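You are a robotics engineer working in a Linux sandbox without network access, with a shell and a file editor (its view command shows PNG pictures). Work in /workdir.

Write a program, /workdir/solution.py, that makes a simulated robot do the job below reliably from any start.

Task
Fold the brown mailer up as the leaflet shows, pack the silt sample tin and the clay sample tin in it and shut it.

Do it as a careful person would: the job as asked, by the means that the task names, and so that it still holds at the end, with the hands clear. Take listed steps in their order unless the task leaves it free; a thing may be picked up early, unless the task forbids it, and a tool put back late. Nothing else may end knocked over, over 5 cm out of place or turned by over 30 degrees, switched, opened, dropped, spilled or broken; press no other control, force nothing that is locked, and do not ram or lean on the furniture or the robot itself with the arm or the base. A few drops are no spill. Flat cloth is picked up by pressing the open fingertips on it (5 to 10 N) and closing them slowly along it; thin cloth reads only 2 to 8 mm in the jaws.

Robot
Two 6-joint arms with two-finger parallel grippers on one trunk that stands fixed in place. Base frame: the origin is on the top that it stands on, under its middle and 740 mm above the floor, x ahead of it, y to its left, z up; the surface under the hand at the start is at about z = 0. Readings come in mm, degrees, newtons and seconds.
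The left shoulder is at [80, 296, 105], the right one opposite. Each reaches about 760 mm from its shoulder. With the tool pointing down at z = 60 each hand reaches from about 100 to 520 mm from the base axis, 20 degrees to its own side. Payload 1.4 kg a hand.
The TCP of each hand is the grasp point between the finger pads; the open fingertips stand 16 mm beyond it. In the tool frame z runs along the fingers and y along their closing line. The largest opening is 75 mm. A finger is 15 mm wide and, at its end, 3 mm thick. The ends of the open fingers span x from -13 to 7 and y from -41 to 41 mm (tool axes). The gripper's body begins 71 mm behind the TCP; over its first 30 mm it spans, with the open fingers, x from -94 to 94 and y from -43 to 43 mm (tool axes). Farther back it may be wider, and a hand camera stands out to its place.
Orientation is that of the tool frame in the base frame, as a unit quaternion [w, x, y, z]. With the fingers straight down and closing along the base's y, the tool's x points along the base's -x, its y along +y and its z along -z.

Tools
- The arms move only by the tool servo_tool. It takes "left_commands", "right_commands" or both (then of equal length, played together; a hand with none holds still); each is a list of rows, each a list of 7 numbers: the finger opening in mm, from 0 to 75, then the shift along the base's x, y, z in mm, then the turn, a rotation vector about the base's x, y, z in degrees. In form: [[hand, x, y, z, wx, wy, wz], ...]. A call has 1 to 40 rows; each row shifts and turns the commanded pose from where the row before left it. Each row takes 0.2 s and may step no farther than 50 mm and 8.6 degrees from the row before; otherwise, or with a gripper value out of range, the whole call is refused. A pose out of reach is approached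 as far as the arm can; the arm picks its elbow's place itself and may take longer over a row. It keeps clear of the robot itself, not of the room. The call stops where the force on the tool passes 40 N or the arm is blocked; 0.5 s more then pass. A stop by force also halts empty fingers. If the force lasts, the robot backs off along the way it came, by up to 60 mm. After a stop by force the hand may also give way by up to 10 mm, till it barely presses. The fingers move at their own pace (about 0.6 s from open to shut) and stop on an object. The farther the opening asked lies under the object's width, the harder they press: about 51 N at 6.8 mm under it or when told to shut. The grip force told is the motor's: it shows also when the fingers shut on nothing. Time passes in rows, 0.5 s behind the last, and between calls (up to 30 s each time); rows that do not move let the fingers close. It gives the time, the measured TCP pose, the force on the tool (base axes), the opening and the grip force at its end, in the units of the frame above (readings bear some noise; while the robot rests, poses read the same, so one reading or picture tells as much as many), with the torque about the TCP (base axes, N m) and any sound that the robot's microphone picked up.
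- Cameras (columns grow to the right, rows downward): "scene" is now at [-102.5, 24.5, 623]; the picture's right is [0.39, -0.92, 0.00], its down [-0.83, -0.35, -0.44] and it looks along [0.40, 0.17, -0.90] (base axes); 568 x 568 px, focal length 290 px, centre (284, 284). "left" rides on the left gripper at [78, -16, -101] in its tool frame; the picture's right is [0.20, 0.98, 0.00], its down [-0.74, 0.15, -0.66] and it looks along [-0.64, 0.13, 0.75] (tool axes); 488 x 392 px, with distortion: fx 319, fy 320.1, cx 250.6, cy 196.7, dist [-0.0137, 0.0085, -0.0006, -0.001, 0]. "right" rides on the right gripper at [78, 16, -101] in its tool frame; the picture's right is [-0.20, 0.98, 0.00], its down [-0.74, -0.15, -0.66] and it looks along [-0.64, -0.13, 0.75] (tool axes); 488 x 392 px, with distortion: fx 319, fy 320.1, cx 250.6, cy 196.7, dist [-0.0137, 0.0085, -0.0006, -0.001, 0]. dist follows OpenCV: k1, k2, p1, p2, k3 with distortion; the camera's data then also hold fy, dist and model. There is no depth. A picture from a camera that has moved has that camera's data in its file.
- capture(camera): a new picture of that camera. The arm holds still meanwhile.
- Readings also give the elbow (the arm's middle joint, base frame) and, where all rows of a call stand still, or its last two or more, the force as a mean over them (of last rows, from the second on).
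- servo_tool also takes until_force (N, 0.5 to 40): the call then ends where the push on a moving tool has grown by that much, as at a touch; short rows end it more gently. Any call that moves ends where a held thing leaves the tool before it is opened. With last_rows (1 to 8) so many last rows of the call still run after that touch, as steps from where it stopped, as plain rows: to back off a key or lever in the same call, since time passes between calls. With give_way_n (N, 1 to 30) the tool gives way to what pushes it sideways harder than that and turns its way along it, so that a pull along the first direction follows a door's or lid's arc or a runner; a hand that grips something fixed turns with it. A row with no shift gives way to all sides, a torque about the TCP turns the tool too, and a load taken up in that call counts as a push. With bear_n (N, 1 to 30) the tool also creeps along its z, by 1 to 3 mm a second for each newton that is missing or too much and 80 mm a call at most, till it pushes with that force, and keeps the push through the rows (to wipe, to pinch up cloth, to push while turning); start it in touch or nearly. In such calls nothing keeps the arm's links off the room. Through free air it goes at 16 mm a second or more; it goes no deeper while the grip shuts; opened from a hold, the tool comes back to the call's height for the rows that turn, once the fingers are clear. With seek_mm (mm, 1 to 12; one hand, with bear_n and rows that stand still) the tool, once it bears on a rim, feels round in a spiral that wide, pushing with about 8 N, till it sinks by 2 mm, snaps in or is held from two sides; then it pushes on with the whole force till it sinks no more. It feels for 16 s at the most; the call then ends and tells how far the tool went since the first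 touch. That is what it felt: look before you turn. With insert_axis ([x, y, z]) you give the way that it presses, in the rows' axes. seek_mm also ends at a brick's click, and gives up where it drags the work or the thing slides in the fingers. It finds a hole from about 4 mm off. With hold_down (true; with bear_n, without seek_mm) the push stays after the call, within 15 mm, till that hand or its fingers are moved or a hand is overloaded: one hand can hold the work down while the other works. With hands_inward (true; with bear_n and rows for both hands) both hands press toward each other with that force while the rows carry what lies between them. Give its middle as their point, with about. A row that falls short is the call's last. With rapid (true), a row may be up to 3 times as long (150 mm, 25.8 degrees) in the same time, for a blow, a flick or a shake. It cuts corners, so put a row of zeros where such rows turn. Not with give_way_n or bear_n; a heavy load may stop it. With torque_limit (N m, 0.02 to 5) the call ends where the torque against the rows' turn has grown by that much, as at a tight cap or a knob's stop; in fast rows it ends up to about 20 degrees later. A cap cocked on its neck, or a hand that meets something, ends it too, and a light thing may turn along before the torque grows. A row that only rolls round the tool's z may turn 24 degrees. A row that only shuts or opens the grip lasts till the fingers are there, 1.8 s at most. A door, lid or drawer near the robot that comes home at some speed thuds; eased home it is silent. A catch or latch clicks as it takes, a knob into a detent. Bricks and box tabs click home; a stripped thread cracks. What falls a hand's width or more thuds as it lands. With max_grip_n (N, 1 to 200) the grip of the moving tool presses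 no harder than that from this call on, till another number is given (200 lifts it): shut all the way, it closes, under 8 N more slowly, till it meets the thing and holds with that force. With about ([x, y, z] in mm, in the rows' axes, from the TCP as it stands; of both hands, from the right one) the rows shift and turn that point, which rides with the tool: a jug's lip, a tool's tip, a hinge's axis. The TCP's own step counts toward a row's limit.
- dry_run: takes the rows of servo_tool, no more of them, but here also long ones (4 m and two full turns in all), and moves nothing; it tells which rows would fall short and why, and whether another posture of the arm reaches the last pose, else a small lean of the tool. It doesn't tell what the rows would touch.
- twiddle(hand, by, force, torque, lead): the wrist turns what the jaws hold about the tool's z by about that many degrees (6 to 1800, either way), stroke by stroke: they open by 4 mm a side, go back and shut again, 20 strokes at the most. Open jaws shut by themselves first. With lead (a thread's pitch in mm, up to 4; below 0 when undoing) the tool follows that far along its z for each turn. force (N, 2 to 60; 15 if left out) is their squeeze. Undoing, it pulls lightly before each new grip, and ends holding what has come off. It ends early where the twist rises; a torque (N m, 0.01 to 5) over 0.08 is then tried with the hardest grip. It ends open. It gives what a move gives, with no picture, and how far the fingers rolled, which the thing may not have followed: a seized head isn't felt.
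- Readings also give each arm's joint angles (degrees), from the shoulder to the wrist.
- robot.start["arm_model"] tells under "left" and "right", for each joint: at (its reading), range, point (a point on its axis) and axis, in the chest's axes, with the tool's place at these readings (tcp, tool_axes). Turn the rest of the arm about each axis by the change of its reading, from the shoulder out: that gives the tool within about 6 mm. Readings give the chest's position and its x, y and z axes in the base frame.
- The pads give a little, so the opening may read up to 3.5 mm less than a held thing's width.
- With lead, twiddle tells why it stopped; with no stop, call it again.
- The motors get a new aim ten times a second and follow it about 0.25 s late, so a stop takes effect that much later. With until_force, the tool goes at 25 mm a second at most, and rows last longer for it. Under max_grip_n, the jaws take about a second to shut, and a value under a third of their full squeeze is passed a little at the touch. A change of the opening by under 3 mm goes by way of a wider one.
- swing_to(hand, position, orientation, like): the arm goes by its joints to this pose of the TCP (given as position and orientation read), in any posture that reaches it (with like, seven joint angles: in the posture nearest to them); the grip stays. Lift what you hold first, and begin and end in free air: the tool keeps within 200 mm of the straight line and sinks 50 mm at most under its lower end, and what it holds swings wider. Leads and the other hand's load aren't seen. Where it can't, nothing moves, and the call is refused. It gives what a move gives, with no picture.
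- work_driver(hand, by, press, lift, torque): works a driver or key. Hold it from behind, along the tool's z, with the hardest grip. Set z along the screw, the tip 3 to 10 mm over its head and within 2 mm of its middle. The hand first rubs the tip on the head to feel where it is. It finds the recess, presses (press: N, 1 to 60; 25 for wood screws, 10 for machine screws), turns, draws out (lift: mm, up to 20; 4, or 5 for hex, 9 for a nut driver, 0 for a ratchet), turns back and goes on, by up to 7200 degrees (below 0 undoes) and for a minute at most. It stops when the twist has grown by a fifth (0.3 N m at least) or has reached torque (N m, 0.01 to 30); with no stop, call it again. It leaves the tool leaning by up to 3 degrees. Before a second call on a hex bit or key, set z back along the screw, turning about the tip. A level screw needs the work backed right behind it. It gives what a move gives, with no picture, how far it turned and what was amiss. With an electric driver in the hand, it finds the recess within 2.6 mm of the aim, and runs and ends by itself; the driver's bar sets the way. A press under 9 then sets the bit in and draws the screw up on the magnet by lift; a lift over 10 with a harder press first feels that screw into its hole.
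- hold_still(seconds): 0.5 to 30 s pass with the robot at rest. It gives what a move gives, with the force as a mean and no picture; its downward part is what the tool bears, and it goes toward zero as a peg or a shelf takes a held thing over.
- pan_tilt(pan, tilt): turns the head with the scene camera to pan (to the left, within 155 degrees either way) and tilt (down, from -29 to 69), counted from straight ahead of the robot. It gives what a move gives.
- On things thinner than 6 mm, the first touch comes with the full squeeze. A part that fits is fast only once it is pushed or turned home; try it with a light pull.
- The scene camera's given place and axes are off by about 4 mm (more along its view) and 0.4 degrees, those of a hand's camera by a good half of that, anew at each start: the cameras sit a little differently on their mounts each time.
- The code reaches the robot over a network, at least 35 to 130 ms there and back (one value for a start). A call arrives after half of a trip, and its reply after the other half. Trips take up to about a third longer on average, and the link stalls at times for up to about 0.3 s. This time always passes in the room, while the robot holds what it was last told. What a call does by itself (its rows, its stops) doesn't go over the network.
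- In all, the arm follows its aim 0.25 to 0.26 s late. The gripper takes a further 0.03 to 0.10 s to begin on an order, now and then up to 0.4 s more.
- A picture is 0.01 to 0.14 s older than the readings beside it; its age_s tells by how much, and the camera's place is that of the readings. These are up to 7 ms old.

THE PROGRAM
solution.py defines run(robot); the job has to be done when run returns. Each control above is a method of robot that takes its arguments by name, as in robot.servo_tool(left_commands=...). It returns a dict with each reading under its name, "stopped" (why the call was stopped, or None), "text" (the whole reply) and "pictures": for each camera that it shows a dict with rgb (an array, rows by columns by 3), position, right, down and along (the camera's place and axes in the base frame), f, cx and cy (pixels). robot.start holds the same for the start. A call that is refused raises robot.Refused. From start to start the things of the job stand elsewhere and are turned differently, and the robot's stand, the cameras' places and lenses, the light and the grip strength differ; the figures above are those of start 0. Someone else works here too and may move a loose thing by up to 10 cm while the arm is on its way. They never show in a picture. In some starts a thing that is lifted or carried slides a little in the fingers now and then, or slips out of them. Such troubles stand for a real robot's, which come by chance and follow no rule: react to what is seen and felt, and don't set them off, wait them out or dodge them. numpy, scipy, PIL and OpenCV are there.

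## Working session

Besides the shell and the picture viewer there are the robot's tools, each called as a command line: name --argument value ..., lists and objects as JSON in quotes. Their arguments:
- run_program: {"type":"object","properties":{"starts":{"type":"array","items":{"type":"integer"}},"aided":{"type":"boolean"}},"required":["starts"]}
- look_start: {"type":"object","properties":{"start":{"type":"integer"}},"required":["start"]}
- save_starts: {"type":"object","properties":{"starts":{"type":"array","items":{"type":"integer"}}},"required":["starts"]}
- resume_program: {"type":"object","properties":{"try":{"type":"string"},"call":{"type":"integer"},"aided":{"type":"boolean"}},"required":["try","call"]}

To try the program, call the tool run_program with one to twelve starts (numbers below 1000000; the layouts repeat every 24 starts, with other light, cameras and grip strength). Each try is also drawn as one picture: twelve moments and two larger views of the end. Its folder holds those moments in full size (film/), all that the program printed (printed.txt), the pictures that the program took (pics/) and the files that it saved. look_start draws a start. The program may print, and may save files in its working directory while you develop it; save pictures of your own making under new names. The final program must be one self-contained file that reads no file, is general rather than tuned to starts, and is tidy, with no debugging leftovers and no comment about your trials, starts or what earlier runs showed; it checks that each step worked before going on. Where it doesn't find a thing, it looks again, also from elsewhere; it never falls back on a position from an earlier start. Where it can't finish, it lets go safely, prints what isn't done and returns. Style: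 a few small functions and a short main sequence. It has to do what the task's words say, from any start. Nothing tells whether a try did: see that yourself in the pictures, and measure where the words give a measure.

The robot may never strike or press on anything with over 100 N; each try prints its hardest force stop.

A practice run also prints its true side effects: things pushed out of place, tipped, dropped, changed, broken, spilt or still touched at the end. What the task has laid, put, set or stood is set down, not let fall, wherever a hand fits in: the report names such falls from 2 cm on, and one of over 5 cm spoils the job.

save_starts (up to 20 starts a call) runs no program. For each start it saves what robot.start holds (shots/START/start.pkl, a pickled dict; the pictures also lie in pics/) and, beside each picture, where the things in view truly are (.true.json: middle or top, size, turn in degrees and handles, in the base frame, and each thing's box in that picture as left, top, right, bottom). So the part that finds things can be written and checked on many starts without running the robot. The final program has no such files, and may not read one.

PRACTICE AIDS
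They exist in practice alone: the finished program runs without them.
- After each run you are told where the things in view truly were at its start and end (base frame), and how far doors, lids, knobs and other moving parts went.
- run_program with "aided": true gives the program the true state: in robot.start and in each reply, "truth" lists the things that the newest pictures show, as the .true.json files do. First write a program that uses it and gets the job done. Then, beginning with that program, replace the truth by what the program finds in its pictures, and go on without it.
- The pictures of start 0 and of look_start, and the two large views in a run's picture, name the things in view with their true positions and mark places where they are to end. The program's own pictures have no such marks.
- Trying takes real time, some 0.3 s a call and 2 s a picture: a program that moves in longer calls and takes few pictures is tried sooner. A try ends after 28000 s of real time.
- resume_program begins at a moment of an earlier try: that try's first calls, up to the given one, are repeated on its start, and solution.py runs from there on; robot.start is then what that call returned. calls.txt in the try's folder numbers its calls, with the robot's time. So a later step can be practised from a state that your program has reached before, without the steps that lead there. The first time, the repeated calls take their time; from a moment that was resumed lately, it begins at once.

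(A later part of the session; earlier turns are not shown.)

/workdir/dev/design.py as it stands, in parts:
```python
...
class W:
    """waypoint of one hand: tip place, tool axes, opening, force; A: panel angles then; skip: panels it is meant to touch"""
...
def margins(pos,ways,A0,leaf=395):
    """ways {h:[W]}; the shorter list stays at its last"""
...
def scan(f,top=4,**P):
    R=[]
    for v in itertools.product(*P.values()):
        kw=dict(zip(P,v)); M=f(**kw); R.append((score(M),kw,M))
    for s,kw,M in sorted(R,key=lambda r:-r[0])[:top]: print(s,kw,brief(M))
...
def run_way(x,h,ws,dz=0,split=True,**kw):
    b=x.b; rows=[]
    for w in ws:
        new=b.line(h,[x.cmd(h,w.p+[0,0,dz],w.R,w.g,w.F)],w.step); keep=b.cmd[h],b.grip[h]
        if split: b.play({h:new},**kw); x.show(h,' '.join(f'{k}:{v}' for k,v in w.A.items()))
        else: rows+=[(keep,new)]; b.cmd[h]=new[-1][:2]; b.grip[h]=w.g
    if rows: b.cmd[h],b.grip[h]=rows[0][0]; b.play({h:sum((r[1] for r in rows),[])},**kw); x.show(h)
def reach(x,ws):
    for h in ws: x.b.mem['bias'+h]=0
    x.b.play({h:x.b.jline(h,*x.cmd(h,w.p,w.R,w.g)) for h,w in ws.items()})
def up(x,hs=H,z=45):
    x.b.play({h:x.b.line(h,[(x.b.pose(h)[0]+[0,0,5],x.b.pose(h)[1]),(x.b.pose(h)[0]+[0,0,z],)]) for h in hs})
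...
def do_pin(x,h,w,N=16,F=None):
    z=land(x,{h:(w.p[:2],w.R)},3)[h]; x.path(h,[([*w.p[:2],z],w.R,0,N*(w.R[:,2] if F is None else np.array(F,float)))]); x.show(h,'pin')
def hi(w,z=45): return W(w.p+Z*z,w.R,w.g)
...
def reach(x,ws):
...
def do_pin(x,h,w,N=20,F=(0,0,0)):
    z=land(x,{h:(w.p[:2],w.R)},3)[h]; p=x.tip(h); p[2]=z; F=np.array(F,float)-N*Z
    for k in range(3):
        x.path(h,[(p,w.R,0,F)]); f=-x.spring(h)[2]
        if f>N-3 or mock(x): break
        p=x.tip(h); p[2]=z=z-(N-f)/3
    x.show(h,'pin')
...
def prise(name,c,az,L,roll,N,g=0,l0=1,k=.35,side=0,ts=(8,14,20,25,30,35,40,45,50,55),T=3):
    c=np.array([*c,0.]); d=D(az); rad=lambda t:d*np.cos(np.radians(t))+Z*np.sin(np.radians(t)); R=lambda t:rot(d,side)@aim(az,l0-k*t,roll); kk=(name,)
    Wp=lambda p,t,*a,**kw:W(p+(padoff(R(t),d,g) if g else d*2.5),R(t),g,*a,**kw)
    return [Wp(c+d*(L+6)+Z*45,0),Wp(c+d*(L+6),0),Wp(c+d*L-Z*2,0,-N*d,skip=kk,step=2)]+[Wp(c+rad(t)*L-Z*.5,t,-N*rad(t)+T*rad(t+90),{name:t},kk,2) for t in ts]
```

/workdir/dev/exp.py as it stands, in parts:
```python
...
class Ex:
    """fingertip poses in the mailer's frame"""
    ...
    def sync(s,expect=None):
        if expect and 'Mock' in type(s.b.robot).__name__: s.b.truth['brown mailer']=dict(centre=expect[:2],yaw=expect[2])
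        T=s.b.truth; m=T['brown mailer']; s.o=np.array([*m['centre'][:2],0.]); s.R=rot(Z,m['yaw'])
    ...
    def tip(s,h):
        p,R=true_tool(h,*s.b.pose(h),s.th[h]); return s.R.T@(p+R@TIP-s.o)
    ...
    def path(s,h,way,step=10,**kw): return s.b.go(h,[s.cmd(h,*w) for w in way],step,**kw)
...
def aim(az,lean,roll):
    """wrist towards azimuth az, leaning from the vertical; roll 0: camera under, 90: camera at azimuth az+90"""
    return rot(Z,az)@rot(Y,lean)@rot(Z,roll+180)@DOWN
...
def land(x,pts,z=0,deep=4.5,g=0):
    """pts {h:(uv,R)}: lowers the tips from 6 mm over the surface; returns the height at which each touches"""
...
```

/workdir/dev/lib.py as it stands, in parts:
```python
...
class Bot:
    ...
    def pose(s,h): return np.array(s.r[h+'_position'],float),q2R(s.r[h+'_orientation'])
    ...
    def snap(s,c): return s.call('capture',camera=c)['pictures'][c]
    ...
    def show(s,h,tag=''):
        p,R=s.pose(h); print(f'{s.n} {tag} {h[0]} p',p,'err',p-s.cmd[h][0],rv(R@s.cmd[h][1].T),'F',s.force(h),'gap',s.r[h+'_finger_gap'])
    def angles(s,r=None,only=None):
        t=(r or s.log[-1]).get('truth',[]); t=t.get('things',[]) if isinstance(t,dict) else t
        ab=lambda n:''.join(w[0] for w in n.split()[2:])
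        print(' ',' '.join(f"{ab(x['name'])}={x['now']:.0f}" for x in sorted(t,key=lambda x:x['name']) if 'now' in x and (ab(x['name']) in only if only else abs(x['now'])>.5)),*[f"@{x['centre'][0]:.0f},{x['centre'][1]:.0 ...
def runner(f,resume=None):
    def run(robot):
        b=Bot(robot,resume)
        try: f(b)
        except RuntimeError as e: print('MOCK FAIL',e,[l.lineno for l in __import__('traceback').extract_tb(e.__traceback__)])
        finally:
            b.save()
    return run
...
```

```bash
cd /workdir; cat dev/exp.py dev/lib.py dev/card.py dev/mock.py
```

```text
from cal import *
TIP=np.array([1.,0,14.2])
KP=np.array([250,330,330,17,17,9.])
class Ex:
    """fingertip poses in the mailer's frame"""
    def __init__(s,b,th='th18'):
        s.b=b; s.th=pickle.load(open(f'/workdir/dev/{th}.pkl','rb')); s.sync()
    def sync(s,expect=None):
        if expect and 'Mock' in type(s.b.robot).__name__: s.b.truth['brown mailer']=dict(centre=expect[:2],yaw=expect[2])
        T=s.b.truth; m=T['brown mailer']; s.o=np.array([*m['centre'][:2],0.]); s.R=rot(Z,m['yaw'])
    def cmd(s,h,p,R,g=0,F=None):
        R=s.R@R; a,A=read_for(h,s.o+s.R@np.array(p,float)-R@TIP,R,s.th[h]); a=a+s.b.mem.get('bias'+h,0)
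        q,m=ik(h,a,A)
        if m<0: raise RuntimeError(f'unreachable {h} {p} {q}')
        if F is not None:
            P,Ax,_,_=frames(h,q); t=a+A@TIP; a,A=fk(h,q+np.degrees((np.cross(t-P,s.R@np.array(F,float))*Ax).sum(1)/1000/KP))
        return a,A,g
    def tip(s,h):
        p,R=true_tool(h,*s.b.pose(h),s.th[h]); return s.R.T@(p+R@TIP-s.o)
    def to(s,h,p,R,g=0,settle=True):
        s.b.mem['bias'+h]=0; s.b.jgo(h,*s.cmd(h,p,R,g))
        if settle:
            e=s.R@(np.array(p)-s.tip(h))
            if 0.8<np.linalg.norm(e)<8: s.b.mem['bias'+h]=e; s.b.go(h,[s.cmd(h,p,R,g)])
    def path(s,h,way,step=10,**kw): return s.b.go(h,[s.cmd(h,*w) for w in way],step,**kw)
    def both(s,ways,step=10,**kw): return s.b.play({h:s.b.line(h,[s.cmd(h,*w) for w in way],step) for h,way in ways.items()},**kw)
    def show(s,h,tag=''):
        print(s.b.n,tag,h[0],s.tip(h),'F',s.spring(h),end=''); s.b.angles(only=s.only)
    only=None
    def spring(s,h):
        p,R=s.b.pose(h); q=ik(h,p,R)[0]; P,A,_,_=frames(h,q); J=np.cross(A,p+R@TIP-P)/1000; d=np.radians(ik(h,*s.b.cmd[h])[0]-q)
        return s.R.T@np.linalg.lstsq(J/KP[:,None],d)[0]
def ori(cam_az,lean=0,side=0):
    """camera side towards azimuth; lean: tip turned towards the camera side; side: roll about the tool's x"""
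    return rot(Z,cam_az+180)@DOWN@rot(Y,lean)@rot(X,side)
def touch(x,h,p,R,g=0,F=4,z0=9):
    """lower in 1.5 mm steps until the force has grown by F"""
    p=np.array(p,float); p[2]=z0; x.to(h,p+[0,0,6],R,g); x.path(h,[(p,R,g)]); f0=x.b.force(h)[2]
    for k in range(14):
        p[2]-=1.5; x.path(h,[(p,R,g)]); f=x.b.force(h)[2]-f0
        if f>F-1.5: break
    x.show(h,'touch'); return p

def aim(az,lean,roll):
    """wrist towards azimuth az, leaning from the vertical; roll 0: camera under, 90: camera at azimuth az+90"""
    return rot(Z,az)@rot(Y,lean)@rot(Z,roll+180)@DOWN
def floor(x,h,p,R,g=0,z0=6):
    """finds the height at which the tip touches"""
    p=np.array([p[0],p[1],z0],float); x.to(h,p+[0,0,8],R,g); x.path(h,[(p,R,g)]); ax=R[:,2]/-R[2,2]
    for k in range(10):
        p=p+ax*1.5; x.path(h,[(p,R,g)]); f=x.spring(h)@R[:,2]
        if f>4: break
    z=x.tip(h)[2]+.06*f; x.show(h,f'floor {z:.1f}'); x.path(h,[(p-ax*4,R,g)]); return z
def settle(x,h,p,R,g=0,n=3,tol=.5,F=None):
    for k in range(n):
        x.path(h,[(p,R,g,F)],3); e=np.array(p)-x.tip(h)
        if abs(e[2])<tol and np.linalg.norm(e)<2.5*tol: break
        x.b.mem['bias'+h]=x.b.mem['bias'+h]+x.R@e*.8
def pin(x,h,p,R,N=14,z=3,via=35):
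    p=np.array([p[0],p[1],z],float); ax=R[:,2]
    x.to(h,p+[0,0,via],R); x.path(h,[(p+[0,0,5],R)]); d=0
    for k in range(4):
        x.path(h,[(p+ax*d,R,0,ax*N*.5)],4); f=x.spring(h)@ax
        if f>N-2 or 'Mock' in str(x.b.robot): break
        d+=min(4,(N-f)/2.2)
    x.show(h,'pin')
def chain(o,t,ov):
    """point on the outer face of the inner wall"""
    d=lambda a:np.array([np.cos(np.radians(a)),0,np.sin(np.radians(a))])
    return np.array([88.3,0,1.5])+55*d(o)+7*d(o+t/2)+(52-ov)*d(o+t)+1.5*d(o+t-90)
def mock(x): return 'Mock' in type(x.b.robot).__name__
def land(x,pts,z=0,deep=4.5,g=0):
    """pts {h:(uv,R)}: lowers the tips from 6 mm over the surface; returns the height at which each touches"""
    x.both({h:[([*p,z+6],R,g)] for h,(p,R) in pts.items()},15)
    for h,(p,R) in pts.items(): x.b.mem['bias'+h]=x.b.mem['bias'+h]+x.R@(np.array([*p,z+6])-x.tip(h))*[.7,.7,0]
    for d in (deep,deep+3):
        x.both({h:[(np.array([*p,z])+R[:,2]*d,R,g)] for h,(p,R) in pts.items()},3)
        if all(x.spring(h)@R[:,2]>4.5 for h,(p,R) in pts.items()): break
    out={h:z if mock(x) else x.tip(h)[2]+.06*(x.spring(h)@R[:,2])*-R[2,2] for h,(p,R) in pts.items()}
    for h in pts: x.show(h,f'land {out[h]:.1f}')
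    return out
def hover(x,pts,z=50):
    for h in pts: x.b.mem['bias'+h]=0
    x.b.play({h:x.b.jline(h,*x.cmd(h,[*p,z],R,0)) for h,(p,R) in pts.items()})
def drag(x,goal,pts,N=5):
    hover(x,pts); zs=land(x,pts,3); F=[0,0,-N]
    Rg=x.R.T@rot(Z,goal[2]); og=x.R.T@(np.array([*goal[:2],0])-x.o); S={h:x.tip(h) for h in pts}
    G={h:og+Rg@[*S[h][:2],zs[h]] for h in pts}; C=dict(G); a=rv(Rg)[2]
    x.both({h:[(og*t+rot(Z,a*t)@[*S[h][:2],zs[h]],pts[h][1],0,F) for t in np.linspace(0,1,6)] for h in pts},step=6)
    for k in range(2):
        for h in pts: x.show(h); e=G[h]-x.tip(h); e[2]=0; C[h]=C[h]+e*.9*(not mock(x))
        x.both({h:[(C[h],pts[h][1],0,F)] for h in pts},step=4)
    x.both({h:[(G[h],pts[h][1]),(G[h]+[0,0,4],pts[h][1]),(G[h]+[0,0,50],pts[h][1])] for h in pts}); x.b.snap('scene'); x.sync(goal); x.b.angles()
def pin2(x,h,p,R,N=14,z=3):
    zz=land(x,{h:(p,R)},z)[h]; x.path(h,[([*p,zz],R,0,R[:,2]*N)]); x.show(h,'pin')
def choose(x,paths,leans=(0,12),fixed=None):
    """paths {h:[points in mailer frame]} -> {h:R} with the widest margins"""
    import coll
    C={}
    for h,P in paths.items():
        C[h]=[]
        for lean in leans:
            for az in (range(0,360,45) if lean else [0]):
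                for roll in range(0,360,30):
                    R=aim(az,lean,roll); Q=[ik(h,*read_for(h,x.o+x.R@np.array(p,float)-x.R@R@TIP,x.R@R,x.th[h])) for p in P]; m=min(a[1] for a in Q)
                    if m<4: continue
                    g=min(coll.gaps({h:q})[h] for q,_ in Q)
                    if g>6: C[h].append((min(g,m*3,25)-lean*.5,(az,lean,roll),np.array([coll.spheres(h,q,coll.SF) for q,_ in Q])))
    r=coll.SF[:,3]; best=(-99,)
    if len(C)==1:
        (h,c),=C.items(); a=max(c,key=lambda a:a[0]); print(a[:2]); return {h:aim(*a[1])}
    for a in sorted(C['left'],key=lambda a:-a[0]):
        for b in sorted(C['right'],key=lambda a:-a[0]):
            if min(a[0],b[0])<=best[0]: break
            s=min(a[0],b[0],(np.linalg.norm(a[2][:,:,None]-b[2][:,None],axis=3)-r[:,None]-r).min())
            if s>best[0]: best=(s,a[1],b[1])
    print('choose',best); return {'left':aim(*best[1]),'right':aim(*best[2])}
def drag2(x,goal,pts,N=5):
    Rg=x.R.T@rot(Z,goal[2]); og=x.R.T@(np.array([*goal[:2],0])-x.o)
    O=choose(x,{h:[[*p,3],og+Rg@[*p,3]] for h,p in pts.items()}); drag(x,goal,{h:(p,O[h]) for h,p in pts.items()},N)
def ray(az,lean,roll):
    """like aim, but the lean is that of the line from the wrist to the tip"""
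    return aim(az,lean,roll)@rot(Y,-14)
def choose2(x,cands):
    """cands {h:[(cost,tag,[(p,R)..])]} -> best pair"""
    import coll
    C={}
    for h,L in cands.items():
        C[h]=[]
        for cost,tag,way in L:
            Q=[ik(h,*read_for(h,x.o+x.R@np.array(p,float)-x.R@R@TIP,x.R@R,x.th[h])) for p,R in way]; m=min(a[1] for a in Q)
            if m<4: continue
            g=min(coll.gaps({h:q})[h] for q,_ in Q)
            if g>6: C[h].append((min(g,m*3,25)-cost,tag,np.array([coll.spheres(h,q,coll.SF) for q,_ in Q]),way))
    r=coll.SF[:,3]; best=(-99,)
    if len(C)==1:
        (h,c),=C.items(); a=max(c,key=lambda a:a[0]); print(a[:2]); return {h:a[3]}
    for a in sorted(C['left'],key=lambda a:-a[0]):
        for b in sorted(C['right'],key=lambda a:-a[0]):
            if min(a[0],b[0])<=best[0]: break
            s=min(a[0],b[0],(np.linalg.norm(a[2][:,:,None]-b[2][:,None],axis=3)-r[:,None]-r).min())
            if s>best[0]: best=(s,a,b)
    print('choose',best[0],best[1][1],best[2][1]); return {'left':best[1][3],'right':best[2][3]}
def drag3(x,goal,pts,deep=7,lean=22):
    Rg=x.R.T@rot(Z,goal[2]); og=x.R.T@(np.array([*goal[:2],0])-x.o); G={h:og+Rg@[*p,3] for h,p in pts.items()}; a=rv(Rg)[2]
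    m={h:unit(G[h]-[*p,3]) for h,p in pts.items()}; az={h:np.degrees(np.arctan2(v[1],v[0])) for h,v in m.items()}
    W=choose2(x,{h:[(abs(da)*.2,(da,roll),[(w,ray(az[h]+da,lean,roll)) for w in ([*p,0],G[h],[*p,30],G[h]+[0,0,30])]) for da in (0,-30,30) for roll in range(0,360,30)] for h,p in pts.items()})
    O={h:W[h][0][1] for h in pts}; hover(x,{h:(p,O[h]) for h,p in pts.items()},30)
    x.both({h:[([*p,10],O[h]),([*p,3-deep],O[h])] for h,p in pts.items()},8)
    for h in pts: x.show(h)
    x.both({h:[(og*t+rot(Z,a*t)@[*p,3-deep]+m[h]*min(1,t*5)*8,O[h]) for t in np.linspace(0,1,6)] for h,p in pts.items()},step=6)
    for h in pts: x.show(h); print(G[h])
    x.both({h:[(G[h]+[0,0,4],O[h]),(G[h]+[0,0,30],O[h])] for h in pts}); x.b.snap('scene'); x.sync(goal); x.b.angles()
def drag4(x,goal,pts,N=8,lean=10,step=5,ahead=20):
    Rg=x.R.T@rot(Z,goal[2]); og=x.R.T@(np.array([*goal[:2],0])-x.o); G={h:og+Rg@[*p,3] for h,p in pts.items()}; a=rv(Rg)[2]
    m={h:unit(G[h]-[*p,3]) for h,p in pts.items()}; az={h:np.degrees(np.arctan2(v[1],v[0])) for h,v in m.items()}
    W=choose2(x,{h:[(abs(da)*.2,(da,roll),[(w,ray(az[h]+da,lean,roll)) for w in ([*p,0],G[h],[*p,45],G[h]+[0,0,45])]) for da in (0,-30,30) for roll in range(0,360,30)] for h,p in pts.items()})
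    O={h:W[h][0][1] for h in pts}
    x.b.play({h:x.b.jline(h,*x.cmd(h,[*p,45],O[h],0)) for h,p in pts.items()})
    x.both({h:[([*p,7],O[h])] for h,p in pts.items()},12); t0=x.b.r['clock']
    x.b.play({h:[(*x.b.cmd[h],0)]*8 for h in pts},bear_n=N); print(x.b.r['clock']-t0)
    for h in pts: x.show(h); print(x.b.force(h))
    S={h:x.tip(h) for h in pts}
    x.both({h:[(og*t+rot(Z,a*t)@[*p,7]+m[h]*min(1,t*5)*ahead,O[h]) for t in np.linspace(0,1,6)] for h,p in pts.items()},step=step,bear_n=N); print(x.b.r['clock']-t0)
    E={h:x.o+x.R@x.tip(h) for h in pts}
    for h in pts: x.show(h); print(G[h],x.b.force(h))
    x.b.snap('scene'); x.sync(goal)
    for h in pts: print('slip',h,x.R.T@(E[h]-x.o)-S[h])
    x.b.play({h:[(*x.b.cmd[h],0)] for h in pts})
    x.b.play({h:x.b.line(h,[(x.b.cmd[h][0]+[0,0,45],)]) for h in pts}); x.b.snap('scene'); x.sync(goal); x.b.angles()
    for h in pts: print('cmd off',x.b.pose(h)[0]-x.b.cmd[h][0])
import pickle, os, sys, time
from kin import *
np.set_printoptions(precision=1,suppress=True,linewidth=200)
H=('left','right')
def rv(R): return Rot.from_matrix(R).as_rotvec(degrees=True)
def Rv(v): return Rot.from_rotvec(v,degrees=True).as_matrix()
CAMR={}
for h,s in SIDE.items():
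    al=unit([-0.643,0.133*s,0.754]); ri=unit([0.202*s,0.979,0]); ri=unit(ri-al*(ri@al))
    CAMR[h]=np.column_stack([ri,np.cross(al,ri),al])
def look(h,eye,target,up=Z):
    """tool pose for camera at eye, looking at target; picture's down ~ up"""
    al=unit(np.array(target,float)-eye); dn=unit(np.array(up,float)-al*(al@up)); C=np.column_stack([np.cross(dn,al),dn,al])
    R=C@CAMR[h].T
    return np.array(eye,float)-R@CAMP[h],R
class Bot:
    def __init__(s,robot,resume=None):
        s.robot=robot; s.r=robot.start; s.log=[]; s.n=0; s.truth={}
        s.cmd={h:s.pose(h) for h in H}; s.grip={h:75. for h in H}; s.mem={}
        if resume:
            st=pickle.load(open(f'/workdir/runs/{resume[0]}/log.pkl','rb'))
            e=[e for e in st if e['n']==resume[1]][-1]
            s.cmd=e['cmd']; s.grip=e['grip']; s.n=e['n']; s.mem=e['mem']; s.truth=e['known']
        s.keep('start',robot.start)
    def keep(s,name,r):
        if 'clock' in r: s.r=r
        for t in r.get('truth',{}).get('things',[]) if isinstance(r.get('truth'),dict) else r.get('truth',[]): s.truth[t['name'].replace('brown mailer ','')]=t
        e={k:v for k,v in r.items() if k not in('pictures',)}
        e['cams']={c:{a:b for a,b in p.items() if a!='rgb'} for c,p in r.get('pictures',{}).items()}
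        e.update(n=s.n,name=name,cmd=dict(s.cmd),grip=dict(s.grip),mem=dict(s.mem),known=dict(s.truth),state={k:v for k,v in s.r.items() if k[:4] in('left','righ')}); s.log.append(e)
    def save(s): pickle.dump(s.log,open('log.pkl','wb'))
    def call(s,name,**kw):
        r=getattr(s.robot,name)(**kw); s.n+=1; s.keep(name,r); return r
    def pose(s,h): return np.array(s.r[h+'_position'],float),q2R(s.r[h+'_orientation'])
    def q(s,h): return six(s.r[h+'_joint angles'])
    def force(s,h): return np.array(s.r[h+'_wrist_force'])
    def snap(s,c): return s.call('capture',camera=c)['pictures'][c]
    def play(s,paths,**kw):
        """paths: {hand:[(p,R,grip)]}, one row each"""
        n=max(len(v) for v in paths.values())
        for i in range(0,n,40):
            rows={}
            for h,v in paths.items():
                rows[h+'_commands']=out=[]
                for k in range(i,min(n,i+40)):
                    p,R,g=v[min(k,len(v)-1)]; p0,R0=s.cmd[h]
                    out.append([float(g),*map(float,p-p0),*map(float,rv(R@R0.T))]); s.cmd[h]=(np.array(p,float),R); s.grip[h]=g
            r=s.call('servo_tool',**rows,**kw)
            odd=[l for l in r['text'].split('\n') if not l.startswith(('left_','right_','clock','chest','head','left joints allow','right joints allow','stops so far'))]
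            if odd or r['stopped']: print('   !',s.n,r['stopped'],odd)
            if r['stopped'] or any('short' in l for l in odd):
                for h in paths: s.cmd[h]=s.pose(h)
                s.log[-1]['cmd']=dict(s.cmd)
                if not kw.get('until_force'): raise RuntimeError('blocked')
                return False
        return True
    def line(s,h,way,step=25,turn=7):
        out=[]; p0,R0=s.cmd[h]; g0=s.grip[h]
        for w in way:
            p=np.array(w[0],float); R=w[1] if len(w)>1 and w[1] is not None else R0; g=w[2] if len(w)>2 else g0
            v=rv(R@R0.T); n=max(1,int(np.ceil(max(np.linalg.norm(p-p0)/step,np.linalg.norm(v)/turn))))
            out+=[(p0+(p-p0)*k/n,Rv(v*k/n)@R0,g) for k in range(1,n+1)]; p0,R0,g0=p,R,g
        return out
    def go(s,h,way,step=25,turn=7,**kw): return s.play({h:s.line(h,way,step,turn)},**kw)
    def jline(s,h,p,R,g=None,step=35,turn=7.5):
        q0=ik(h,*s.cmd[h])[0]; q1,m=ik(h,p,R); g=s.grip[h] if g is None else g
        if m<0: print('   unreachable',h,p,q1,m)
        n=1
        while True:
            P=[fk(h,q0+(q1-q0)*k/n) for k in range(n+1)]
            if all(np.linalg.norm(a[0]-b[0])<step and np.linalg.norm(rv(a[1]@b[1].T))<turn for a,b in zip(P,P[1:])): break
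            n+=1
        return [(a[0],a[1],g) for a in P[1:]]
    def jgo(s,h,p,R,g=None): return s.play({h:s.jline(h,np.array(p,float),R,g)})
    def show(s,h,tag=''):
        p,R=s.pose(h); print(f'{s.n} {tag} {h[0]} p',p,'err',p-s.cmd[h][0],rv(R@s.cmd[h][1].T),'F',s.force(h),'gap',s.r[h+'_finger_gap'])
    def angles(s,r=None,only=None):
        t=(r or s.log[-1]).get('truth',[]); t=t.get('things',[]) if isinstance(t,dict) else t
        ab=lambda n:''.join(w[0] for w in n.split()[2:])
        print(' ',' '.join(f"{ab(x['name'])}={x['now']:.0f}" for x in sorted(t,key=lambda x:x['name']) if 'now' in x and (ab(x['name']) in only if only else abs(x['now'])>.5)),*[f"@{x['centre'][0]:.0f},{x['centre'][1]:.0f},{x['centre'][2]:.0f} {x['yaw']:.0f} t{x['tilt']}" for x in t if x['name']=='brown mailer'])
def runner(f,resume=None):
    def run(robot):
        b=Bot(robot,resume)
        try: f(b)
        except RuntimeError as e: print('MOCK FAIL',e,[l.lineno for l in __import__('traceback').extract_tb(e.__traceback__)])
        finally:
            b.save()
    return run
DOWN=np.diag([-1.,1,-1])
from coll import *
# name: parent, hinge point, outward direction, polygon
PAN={'b':(None,None,None,[(-88,-54),(88,-54),(88,54),(-88,54)]),
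'fw':('b',(0,-54),(0,-1),[(-85,-108.5),(85,-108.5),(85,-54),(-85,-54)]),
'bw':('b',(0,54),(0,1),[(-85,54),(85,54),(85,109),(-85,109)]),
'l':('bw',(0,108.9),(0,1),[(-77,109),(77,109),(77,213.6),(-77,213.6)]),
'tf':('l',(0,213.6),(0,1),[(-72,213.6),(72,213.6),(72,245),(56,262),(-56,262),(-72,245)])}
for k,s in (('l',-1),('r',1)):
    m=lambda P,t=1:[(s*u,t*v) for u,v in P][::s*t]
    ear=[(85,56),(133,56),(133,90),(109,105),(85,106.5)]
    PAN.update({k+'fe':('fw',(85*s,0),(s,0),m(ear,-1)),k+'be':('bw',(85*s,0),(s,0),m(ear)),k+'lw':('l',(77*s,0),(s,0),m([(77,109.5),(95,119),(120,152),(120,186),(77,205)])),
     k+'ow':('b',(88.3*s,0),(s,0),m([(88.3,-54.3),(143.3,-54.3),(143.3,54.3),(88.3,54.3)])),k+'wt':(k+'ow',(143.3*s,0),(s,0),m([(143.3,-50.5),(150.2,-50.5),(150.2,50.5),(143.3,50.5)])),
     k+'iw':(k+'wt',(150.2*s,0),(s,0),m([(150.2,-50.5),(202,-48),(202,48),(150.2,50.5)]))})
def panels(A):
    T={'b':(np.eye(3),np.zeros(3))}
    for n,(par,c,d,_) in PAN.items():
        if par: c=np.array([*c,1.5]); R=rot(np.cross([*d,0],Z),A.get(n,0)); Rp,tp=T[par]; T[n]=(Rp@R,tp+Rp@(c-R@c))
    return T
def sdf(P,A,skip=()):
    out={}
    for n,(R,t) in panels(A).items():
        if n in skip: continue
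        L=(P-t)@R; V=np.array(PAN[n][3],float); E=np.roll(V,-1,0)-V; D=L[:,None,:2]-V; s=np.clip((D*E).sum(2)/(E*E).sum(1),0,1)
        d=np.linalg.norm(D-s[...,None]*E,axis=2).min(1); d[(E[:,0]*D[...,1]-E[:,1]*D[...,0]>=0).all(1)]=0
        out[n]=np.hypot(d,L[:,2]-1.5)-1.5
    return out
import functools
@functools.cache
def cloud(h,g):
    """points and radii of the hand in the tool frame"""
    P=[]
    for z in np.arange(14,-63,-6.):
        x0=np.interp(-z,[-14,11,50,62],[-4.5,-28,-55,-70]); t=np.interp(-z,[-14,11,50,62],[2.6,7,22,25])
        P+=[(x,y*(g/2+k),z,0) for x in np.linspace(x0,6.5,int((6.5-x0)/8)+2) for y in(1,-1) for k in(0,t)]
    P+=[(x,y,z,0) for x in np.linspace(-94,7,13) for y in np.linspace(-43,43,11) for z in(-62,-74,-85)]
    S=np.array([(-44,0,-100,30),(-44,0,-135,32),(-44,0,-166,35),(86,-18,-110,20),(65,-15,-108,10),(45,-12,-108,10),(25,-10,-108,10),(5,-8,-108,10)],float); S[:,1]*=SIDE[h]
    return np.r_[np.array(P),S]
def clear(h,p,R,g,A,skip=(),tipfree=22):
    """p,R: tcp in the mailer frame"""
    C=cloud(h,g); C=C[C[:,2]<14-tipfree]; P=p+C[:,:3]@R.T; D=sdf(P,A,skip); D['table']=P[:,2]
    return {n:((d-C[:,3]).min(),C[(d-C[:,3]).argmin(),:3].round().astype(int).tolist()) for n,d in D.items()}
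if __name__=='__main__': print(np.c_[LK,SF].round()[LK>=4], MF[:5].round())
import sys,runpy,os
sys.path.insert(0,'/workdir/dev')
from coll import *
def hull(h,g):
    s=SIDE[h]; P=[(x,y*(g/2+t),z) for y in(1,-1) for x,t,z in((-28,7,-11),(7,7,-11),(-55,22,-50),(7,25,-52))]
    return np.array(P+[(x,y,z) for x in(-94,7) for y in(-43,43) for z in(-62,-80)]+[(86+a,-18*s+b,-110+c) for a in(-15,15) for b in(-15,15) for c in(-15,15)])
class Mock:
    class Refused(Exception): pass
    mock=True
    def __init__(s,st,cmd=None):
        s.start=st; s.r={k:v for k,v in st.items() if k[:4] in('left','righ','cloc')}; s.p=cmd or {h:(np.array(st[h+'_position']),q2R(st[h+'_orientation'])) for h in H}; s.n=0; s.g={h:75 for h in H}; s.t=0
    def reply(s):
        s.n+=1; r=dict(s.r,text='',stopped=None,pictures={c:None for c in('scene','left','right')},clock=s.t); r['pictures']={}
        for h,(p,R) in s.p.items():
            q=Rot.from_matrix(R).as_quat(); j=ik(h,p,R)[0]; r[h+'_position']=p; r[h+'_orientation']=[q[3],*q[:3]]; r[h+'_joint angles']=np.insert(j,2,0); r[h+'_finger_gap']=s.g[h]
        return r
    def servo_tool(s,**kw):
        rows={h:kw[h+'_commands'] for h in H if h+'_commands' in kw}; W={}
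        for k in range(len(list(rows.values())[0])):
            for h,v in rows.items():
                r=np.array(v[k]); assert np.linalg.norm(r[1:4])<=50 and np.linalg.norm(r[4:])<=8.6,r; p,R=s.p[h]; s.p[h]=(p+r[1:4],Rv(r[4:])@R); s.g[h]=r[0]
            I={h:ik(h,*s.p[h]) for h in H}; G=gaps({h:I[h][0] for h in H}); s.t+=.2
            for h in H: G['joint '+h]=I[h][1]+5; G['table '+h]=(s.p[h][0]+hull(h,s.g[h])@s.p[h][1].T)[:,2].min()+8
            for a,v in G.items():
                if v<8 and v<W.get(a,(99,))[0]: W[a]=(round(float(v),1),k)
        s.t+=.6
        if W: print('  MOCK call',s.n+1,W)
        return s.reply()
    def capture(s,camera): r=s.reply(); r['pictures']={camera:{}}; return r
    def __getattr__(s,n): return lambda **kw:s.reply()
if __name__=='__main__':
    os.chdir('/tmp'); import json,io,contextlib
    if len(sys.argv)>2:
        e=[e for e in pickle.load(open(f'/workdir/runs/{sys.argv[1]}/log.pkl','rb')) if e['n']==int(sys.argv[2])][-1]
        m=Mock({**e['state'],'clock':0,'truth':list(e['known'].values())},dict(e['cmd'])); m.n=e['n']
    else:
        st=pickle.load(open(f'/workdir/shots/{sys.argv[1]}/start.pkl','rb')); st['truth']=json.load(open(f'/workdir/shots/{sys.argv[1]}/pics/000_scene.true.json'))['things']; m=Mock(st)
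    f=io.StringIO()
    try:
        with contextlib.redirect_stdout(f): runpy.run_path('/workdir/solution.py')['run'](m)
    finally: print('\n'.join(l for l in f.getvalue().split('\n') if 'MOCK' in l or 'unreach' in l),'\nmock time',round(m.t),'calls',m.n)
```

```bash
cd /workdir; cat dev/kin.py dev/coll.py dev/cal.py; cat dev/mont.py; python3 dev/mont.py -r 043 -c 2 -s 1.3 -k "(100,120,480,420)"
```

```text
import numpy as np
from scipy.spatial.transform import Rotation as Rot
def q2R(q): return Rot.from_quat([q[1],q[2],q[3],q[0]]).as_matrix()
def rot(axis,deg):
    a=np.asarray(axis,float); return Rot.from_rotvec(a/np.linalg.norm(a)*np.radians(deg)).as_matrix()
def unit(a):
    a=np.asarray(a,float); return a/np.linalg.norm(a)
X,Y,Z=np.eye(3)
SIDE={'left':1,'right':-1}
L1,L2,A2=264.0,252.24,13.76
L3=73.5; TOFF=np.array([44.2,0,166.5])
LO=np.array([-148,-88,2,-88,2,-118.]); HI=np.array([173,118,175,88,178,118.])
def frames(h,q):
    """q: six joint readings. returns joint points, axes, tcp, R"""
    s=SIDE[h]
    R=rot(Z,-s*q[0]); p0=np.array([60,300*s,64.]); P=[p0];A=[-s*Z]
    p=p0+R@np.array([20,0,41.]); P.append(p);A.append(R@Y)
    R1=R@rot(Y,q[1]); p=p+R1@Z*L1; P.append(p);A.append(R@Y)
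    R2=R1@rot(Y,q[2]); p=p+R2@rot(Y,-A2)@Z*L2; P.append(p);A.append(R@Y)
    R3=R2@rot(Y,q[3]); p=p+R3@Z*L3; P.append(p);A.append(-s*R3@X)
    R4=R3@rot(X,-s*(q[4]-90)); P.append(p);A.append(-s*R4@Z)
    R5=R4@rot(Z,-s*q[5])
    return np.array(P),np.array(A),p+R5@TOFF,R5
def fk(h,q): return frames(h,q)[2:]
def ik(h,p,R):
    s=SIDE[h]; W=p-R@TOFF; d=W[:2]-[60,300*s]; yaw=np.degrees(np.arctan2(d[1],d[0]))
    Rl=rot(Z,-yaw)@R; z=Rl[:,2]
    a=np.degrees(np.arcsin(np.clip(-z[1],-1,1))); pit=np.degrees(np.arctan2(z[0],z[2]))
    if pit<-45: pit+=360
    M=(rot(Y,pit)@rot(X,a)).T@Rl; roll=np.degrees(np.arctan2(M[1,0],M[0,0]))
    r=np.hypot(*d)-20-L3*np.sin(np.radians(pit)); zz=W[2]-105-L3*np.cos(np.radians(pit))
    D=np.hypot(r,zz); c=(D*D-L1*L1-L2*L2)/(2*L1*L2)
    e=np.arccos(np.clip(c,-1,1))
    sh=np.degrees(np.arctan2(r,zz)-np.arctan2(L2*np.sin(e),L1+L2*np.cos(e)))
    el=np.degrees(e)+A2
    q=np.array([-s*yaw,sh,el,pit-sh-el,90-s*a,-s*roll])
    m=min((q-LO).min(),(HI-q).min())
    if c>0.97: m=min(m,(0.97-c)*100)
    return q,m
def six(j): j=np.array(j,float); return j[[0,1,3,4,5,6]]
def tool(z,x):
    z=unit(z); x=np.asarray(x,float); x=unit(x-z*(x@z)); return np.column_stack([x,np.cross(z,x),z])
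CAMP={'left':np.array([78,-16,-101.]),'right':np.array([78,16,-101.])}
from lib import *
def links(h,q):
    s=SIDE[h]; R=rot(Z,-s*q[0]); p=np.array([60,300*s,105.])+R@[20,0,0]; R1=R@rot(Y,q[1]); p2=p+R1@Z*L1; R2=R1@rot(Y,q[2]); p3=p2+R2@rot(Y,-A2)@Z*L2
    R3=R2@rot(Y,q[3]); p4=p3+R3@Z*L3; R4=R3@rot(X,-s*(q[4]-90)); R5=R4@rot(Z,-s*q[5]); M=np.diag([1,s,1.])
    return np.array([[60,300*s,0],p,p,p2,p3,p4,p4+R5@TOFF]),np.array([M,R@M,R1@M,R2@M,R3@M,R4@M,R5@M])
S0=[(0,0,0,20,45),(0,0,-60,-10,35),(0,0,60,-10,35),(0,0,0,55,40),(1,0,0,0,50)]+[(2,0,0,z,36) for z in (50,100,150,200)]+[(2,0,0,264,50),(3,-50,0,10,42)]+[(3,-60,0,z,33) for z in (60,110,160,205)]+[(4,0,0,0,42),(4,-20,0,35,35),(4,-65,0,73,35),(4,-40,0,73,35),(5,0,0,0,35),(5,0,0,35,32)]+[(6,-44,0,-100,33),(6,-75,20,-68,24),(6,-75,-20,-68,24),(6,-15,20,-68,24),(6,-15,-20,-68,24),(6,-45,0,-45,22),(6,-15,0,-38,22),(6,-12,0,-12,15),(6,0,0,8,8),(6,86,-18,-110,22),(6,45,-12,-108,10),(6,10,-8,-108,10)]
S0=np.array(S0,float); LK=S0[:,0].astype(int)
MAST=np.array([(0,0,25,42)]+[(-z*.2,0,z,27) for z in range(70,600,40)],float)
OWN=np.array([[a>=4 and b<=2 for b in LK] for a in LK]); MOV=LK>=2
def spheres(h,q,S):
    P,R=links(h,q); return P[LK]+np.einsum('nij,nj->ni',R[LK],S[:,:3])
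try: SF,MF=pickle.load(open('/workdir/dev/coll.pkl','rb'))
except Exception: pass
def gaps(Q):
    C={h:spheres(h,q,SF) for h,q in Q.items()}; d=lambda a,ra,b,rb:np.linalg.norm(a[:,None]-b[None],axis=2)-ra[:,None]-rb[None]; r=SF[:,3]; o={}
    for h in C: o[h]=min(d(C[h],r,C[h],r)[OWN].min(),d(C[h][MOV],r[MOV],MF[:,:3],MF[:,3]).min())
    if len(C)==2: o['both']=d(C['left'],r,C['right'],r).min()
    return o
if __name__=='__main__':
    import re,glob
    from scipy.optimize import minimize
    from collections import Counter
    D=sum([pickle.load(open(f,'rb')) for f in glob.glob('/workdir/runs/*/dry.pkl')],[]); A=[];why=Counter()
    for Q,q0,t in D:
        n=len(list(Q.values())[0]); f=sorted((int(a),b) for a,b in re.findall(r'\(row (\d+): ([^;]*)',t)); k=f[0][0]-1 if f else n
        if f: why[f[0][1]]+=1
        def add(i,y):
            L=[links(h,Q[h][i] if h in Q else q0[h]) for h in H]; A.append(([l[0] for l in L],[l[1] for l in L],y))
        if f and 'meet' in f[0][1] and k>=7: add(k,-1)
        for i in (k-1,k-3):
            if i>=6: add(i,1)
    print(why); P=np.array([a[0] for a in A])[:,:,LK]; R=np.array([a[1] for a in A])[:,:,LK]; y=np.array([a[2] for a in A]); n=len(LK); m=len(MAST)
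    I,J=np.nonzero(OWN); mi,mj=np.nonzero(np.outer(MOV,np.ones(m))); bi,bj=np.nonzero(np.outer(LK>=2,LK>=0))
    I,J=np.r_[I,I+n,mi,mi+n,bi],np.r_[J,J+n,mj+2*n,mj+2*n,bj+n]
    x0=np.r_[S0[:,1:].ravel(),MAST.ravel()]; N=np.arange(len(y))
    def world(x):
        S=x[:4*n].reshape(n,4); M=x[4*n:].reshape(m,4); C=(P+np.einsum('ahnij,nj->ahni',R,S[:,:3])).reshape(len(y),2*n,3)
        return np.concatenate([C,np.broadcast_to(M[:,:3],(len(y),m,3))],1),np.r_[S[:,3],S[:,3],M[:,3]]
    x=x0.copy()
    for rnd in range(4):
        C,r=world(x); K=np.array([np.argsort(np.linalg.norm(c[I]-c[J],axis=1)-r[I]-r[J])[:14] for c in C]); i,j=I[K],J[K]
        def f(x):
            C,r=world(x); v=C[N[:,None],i]-C[N[:,None],j]; L=np.linalg.norm(v,axis=2); d=L-r[i]-r[j]; w=np.exp(-(d-d.min(1)[:,None])/1.); g=d.min(1)-np.log(w.sum(1)); w/=w.sum(1)[:,None]
            z=-y*g/2.5; wt=np.where(y<0,2,1); l=np.logaddexp(0,z); dg=wt*-y/2.5/(1+np.exp(-z))/(1+l/3); G=np.zeros_like(C); gr=np.zeros(len(r)); u=(dg[:,None]*w)
            np.add.at(G,(N[:,None],i),u[...,None]*v/L[...,None]); np.add.at(G,(N[:,None],j),-u[...,None]*v/L[...,None]); np.add.at(gr,i,-u); np.add.at(gr,j,-u)
            gS=np.c_[np.einsum('ahnij,ahni->nj',R,G[:,:2*n].reshape(-1,2,n,3)),gr[:n]+gr[n:2*n]]; gM=np.c_[G[:,2*n:].sum(0),gr[2*n:]]; f.g=g
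            return (wt*3*np.log1p(l/3)).sum()+((x-x0)**2).sum()/200,np.r_[gS.ravel(),gM.ravel()]+(x-x0)/100
        x=minimize(f,x,jac=True,method='L-BFGS-B',options=dict(maxiter=120)).x; f(x)
        print('hit',np.percentile(f.g[y<0],[50,90,97,100]),'free',np.percentile(f.g[y>0],[0,1,3,10]))
    S=x[:4*n].reshape(n,4); M=x[4*n:].reshape(m,4); pickle.dump((S,M),open('/workdir/dev/coll.pkl','wb')); print(np.c_[LK,S].round().astype(int).tolist(),M.round().astype(int).tolist())
def worst(h,q):
    C=spheres(h,q,SF); r=SF[:,3]; d=np.linalg.norm(C[:,None]-C[None],axis=2)-r[:,None]-r[None]; d[~OWN]=999; i,j=np.unravel_index(d.argmin(),d.shape)
    e=np.linalg.norm(C[:,None]-MF[None,:,:3],axis=2)-r[:,None]-MF[None,:,3]; e[~MOV]=999; k,l=np.unravel_index(e.argmin(),e.shape)
    return ('own',round(d[i,j]),int(i),int(j),'mast',round(e[k,l]),int(k),int(l))
from flat import *
def grav(h,q):
    P,A,p,R=frames(h,q)
    M=[((P[1]+P[2])/2,1.4,1),((P[2]+P[3])/2,1.0,2),((P[3]+P[4])/2,.45,3),(P[4]+R[:,2]*20,.4,4),(P[4]+R[:,2]*90+R[:,0]*10,.7,5)]
    return np.array([sum(np.cross(c-P[j],-Z*m*9.81e-3)@A[j] for c,m,k in M if k>=j) for j in range(6)])
def true_tool(h,p,R,th):
    q=ik(h,p,R)[0]; p0,R0=fk(h,q+th[:6]+np.r_[0,th[17:21],0]*grav(h,q)); B=Rv(np.r_[th[15:17],0]); o=np.array([60,300*SIDE[h],0])
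    return o+th[12:15]+B@(p0-o),B@R0
def true_cam(h,c,p,R,th):
    pt,Rt=true_tool(h,p,R,th); d=dict(c); d['position']=pt+Rt@(R.T@(np.array(c['position'])-p)+th[6:9]); T=Rt@Rv(th[9:12])@R.T
    for k in('right','down','along'): d[k]=T@c[k]
    return d,T
def read_for(h,p,R,th):
    a,A=p,R
    for _ in range(4):
        t,T=true_tool(h,a,A,th); a=a+p-t; A=R@T.T@A
    return a,A
if __name__=='__main__':
    D=pickle.load(open('/tmp/D.pkl','rb')); TH={}
    for h in H:
        E=[d for d in D if d['h']==h and d['n']>60 and d['st']==18]
        def f(th):
            o=[]
            for d in E:
                c,T=true_cam(h,d['c'],*epose(d,h),th); o.append(np.linalg.cholesky(np.linalg.inv(d['cov'])).T@(np.r_[c['position']-d['c']['position'],rv(T)]-d['x']))
            return np.r_[np.concatenate(o)/4,(th-np.r_[np.zeros(17),.1,.1,.6,.6])/np.r_[[3]*6,[2]*3,[.3]*3,[8]*3,1,1,.1,.1,.3,.5]]
        TH[h]=least_squares(f,np.zeros(21),method='lm').x; print(TH[h])
    pickle.dump(TH,open('/workdir/dev/th18.pkl','wb'))
import sys,glob
from PIL import Image,ImageDraw
def mont(files,out='/tmp/m.png',cols=3,scale=1.0,flip=True,crop=None):
    ims=[]
    for f in files:
        im=Image.open(f).convert('RGB')
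        if flip and ('left' in f or 'right' in f): im=im.rotate(180)
        elif crop: im=im.crop(crop)
        im=im.resize((int(im.width*scale),int(im.height*scale)),Image.LANCZOS); ImageDraw.Draw(im).text((3,3),f.split('/')[-1],fill=(255,0,0)); ims.append(im)
    w=max(i.width for i in ims);h=max(i.height for i in ims); cols=min(cols,len(ims))
    M=Image.new('RGB',(w*cols,h*((len(ims)+cols-1)//cols)))
    for k,im in enumerate(ims): M.paste(im,(w*(k%cols),h*(k//cols)))
    M.save(out)
def last(): return sorted(glob.glob('/workdir/runs/*'),key=lambda s:int(s.split('/')[-1].split('_')[0]))[-1]
if __name__=='__main__':
    import argparse
    a=argparse.ArgumentParser(); a.add_argument('-r',default=None); a.add_argument('-c',type=int,default=3); a.add_argument('-s',type=float,default=1); a.add_argument('-p',default='*'); a.add_argument('-i',default=None); a.add_argument('-k',default=None); a.add_argument('-o',default='/tmp/m.png')
    a=a.parse_args(); d=glob.glob(f'/workdir/runs/{a.r}_*')[0] if a.r else last()
    fs=[f for f in sorted(glob.glob(f'{d}/pics/{a.p}.png')) if '/000_' not in f]
    if a.i: fs=eval(f'fs[{a.i}]') if ':' in a.i else [fs[int(k)] for k in a.i.split(',')]
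    print(d,len(fs)); mont(fs,a.o,a.c,a.s,crop=eval(a.k) if a.k else None)
/workdir/runs/043_start18 4
```

View /tmp/m.png

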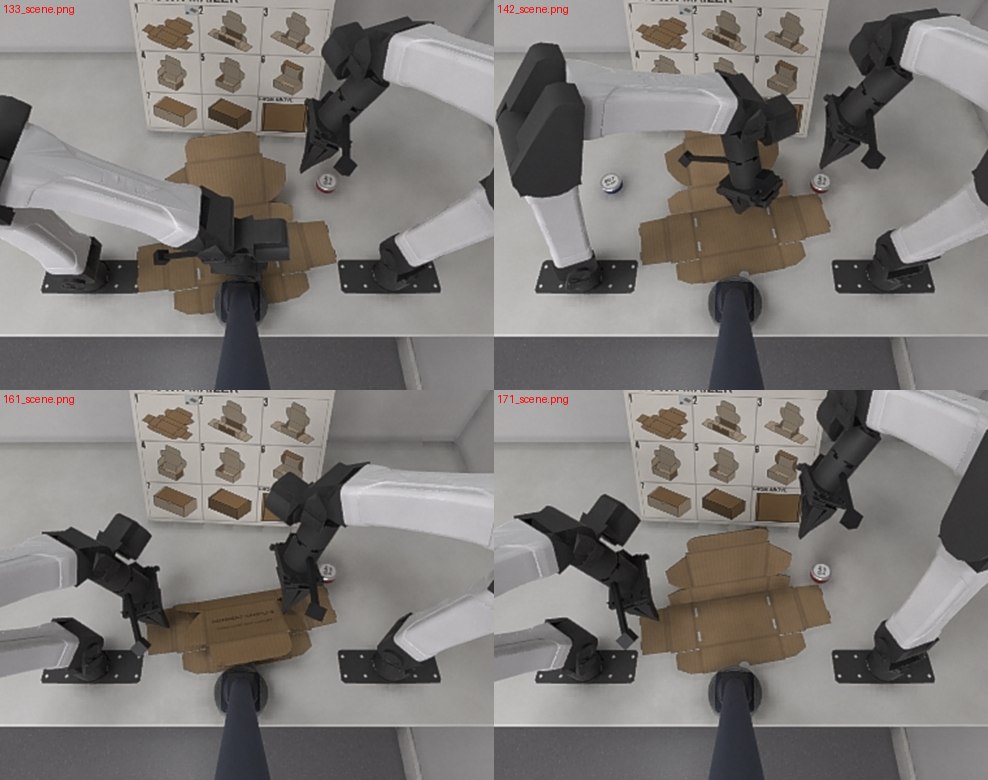

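```bash
cd /workdir; cat > /tmp/s.py <<'E'
import sys; sys.path.insert(0,'/workdir/dev')
from design import *
def f(az,lean,roll):
    w=[W([0,30,8],aim(az,lean,roll)),W([0,56,8],aim(az,lean,roll),skip=('bw',))]
    a=margins((105,0,-90),{'left':w},{'bw':46,'rlw':27}); b=margins((200,0,-90),{'left':w},{'bw':46,'rlw':27})
    return {k:min(a[k],b[k]) for k in a}
scan(f,az=(180,210,240,270),lean=(5,15,25),roll=range(-180,180,30))
def g(x0,u,pu,pv,az,lean,roll):
    w=prise('fw',(u,-54),-90,54.5,90,17,k=.15,ts=(20,40))
    return margins((x0,0,-90),{'right':w,'left':[W([pu,pv,3],aim(az,lean,roll))]},{'bw':46,'rlw':27})
scan(g,top=8,x0=(195,),u=(-25,25),pu=(-50,-20,10),pv=(10,30),az=(150,180),lean=(25,40),roll=(-30,0,30))
E
time python3 /tmp/s.py
```

```text
52 {'az': 210, 'lean': 15, 'roll': -30} 
46 {'az': 210, 'lean': 5, 'roll': -30} cl=(23,1,'rlw',[-94,43,-62])
46 {'az': 210, 'lean': 25, 'roll': -30} cl=(23,0,'b',[6,-7,-10])
46 {'az': 240, 'lean': 5, 'roll': -60} cl=(23,1,'rlw',[-94,43,-62])
17 {'x0': 195, 'u': -25, 'pu': -50, 'pv': 10, 'az': 150, 'lean': 25, 'roll': 30} jr=(23,0,3) cr=(21,1,'fw',[-27,-7,-10]) cl=(18,0,'b',[6,7,-10]) sr=(17,1) sb=(20,4)
17 {'x0': 195, 'u': -25, 'pu': -50, 'pv': 10, 'az': 150, 'lean': 40, 'roll': 30} jr=(23,0,3) cr=(21,1,'fw',[-27,-7,-10]) cl=(13,0,'b',[6,7,-10]) sr=(17,1)
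17 {'x0': 195, 'u': -25, 'pu': -50, 'pv': 30, 'az': 150, 'lean': 25, 'roll': 0} jr=(23,0,3) cr=(21,1,'fw',[-27,-7,-10]) cl=(20,4,'b',[6,0,-10]) sr=(17,1) sb=(21,4)
17 {'x0': 195, 'u': -25, 'pu': -50, 'pv': 30, 'az': 150, 'lean': 25, 'roll': 30} jr=(23,0,3) cr=(21,1,'fw',[-27,-7,-10]) cl=(15,0,'llw',[7,43,-62]) sr=(17,1)
17 {'x0': 195, 'u': -25, 'pu': -50, 'pv': 30, 'az': 150, 'lean': 40, 'roll': -30} jr=(23,0,3) cr=(21,1,'fw',[-27,-7,-10]) jl=(12,0,5) cl=(13,0,'b',[6,-7,-10]) sr=(17,1)
17 {'x0': 195, 'u': -25, 'pu': -50, 'pv': 30, 'az': 150, 'lean': 40, 'roll': 0} jr=(23,0,3) cr=(21,1,'fw',[-27,-7,-10]) cl=(9,4,'llw',[7,43,-62]) sr=(17,1)
17 {'x0': 195, 'u': -25, 'pu': -50, 'pv': 30, 'az': 180, 'lean': 25, 'roll': 30} jr=(23,0,3) cr=(21,1,'fw',[-27,-7,-10]) cl=(18,0,'b',[6,7,-10]) sr=(17,1) sb=(24,4)
17 {'x0': 195, 'u': -25, 'pu': -20, 'pv': 10, 'az': 150, 'lean': 40, 'roll': 30} jr=(23,0,3) cr=(21,1,'fw',[-27,-7,-10]) cl=(13,0,'b',[6,7,-10]) sr=(17,1)
real	0m24.593s
user	0m21.744s
sys	0m0.279s
```

```bash
cd /workdir; cat > solution.py <<'E'
import sys; sys.path.insert(0,'/workdir/dev')
from design import *
def main(b):
    x=Ex(b); x.only=['fw','bw','rfe','lfe']; h='right'
    up(x,['left']); x.path(h,[(x.tip(h)+[50,0,0],x.R.T@b.pose(h)[1])],20)
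    R=aim(210,15,-30); reach(x,{'left':W([8,15,45],R)}); x.path('left',[([8,20,9],R),([8,56+97,9],R)],12); x.show('left')
    x.path('left',[([8,56+70,9],R),([8,56+60,45],R)],20); b.snap('scene'); x.sync([200,0,-85]); b.angles()
    pin=W([-40,15,3],aim(150,25,30)); ws=prise('fw',(-25,-54),-90,54.5,90,17,k=.15)
    reach(x,{'left':hi(pin),h:ws[0]}); do_pin(x,'left',pin,24,(0,-5,0)); x.sync()
    z=land(x,{h:(ws[1].p[:2],ws[1].R)})[h]; run_way(x,h,ws[2:],z); b.snap('scene')
    x.path(h,[(x.tip(h)+[0,-10,20],ws[0].R)]); b.snap('scene'); b.angles()
run=runner(main,('042_start18',104))
E
python3 dev/mock.py 042_start18 104
```

```text
  MOCK call 130 {'both': (6.1, 1)}
  MOCK call 132 {'both': (6.0, 0)} 
mock time 40 calls 133
```

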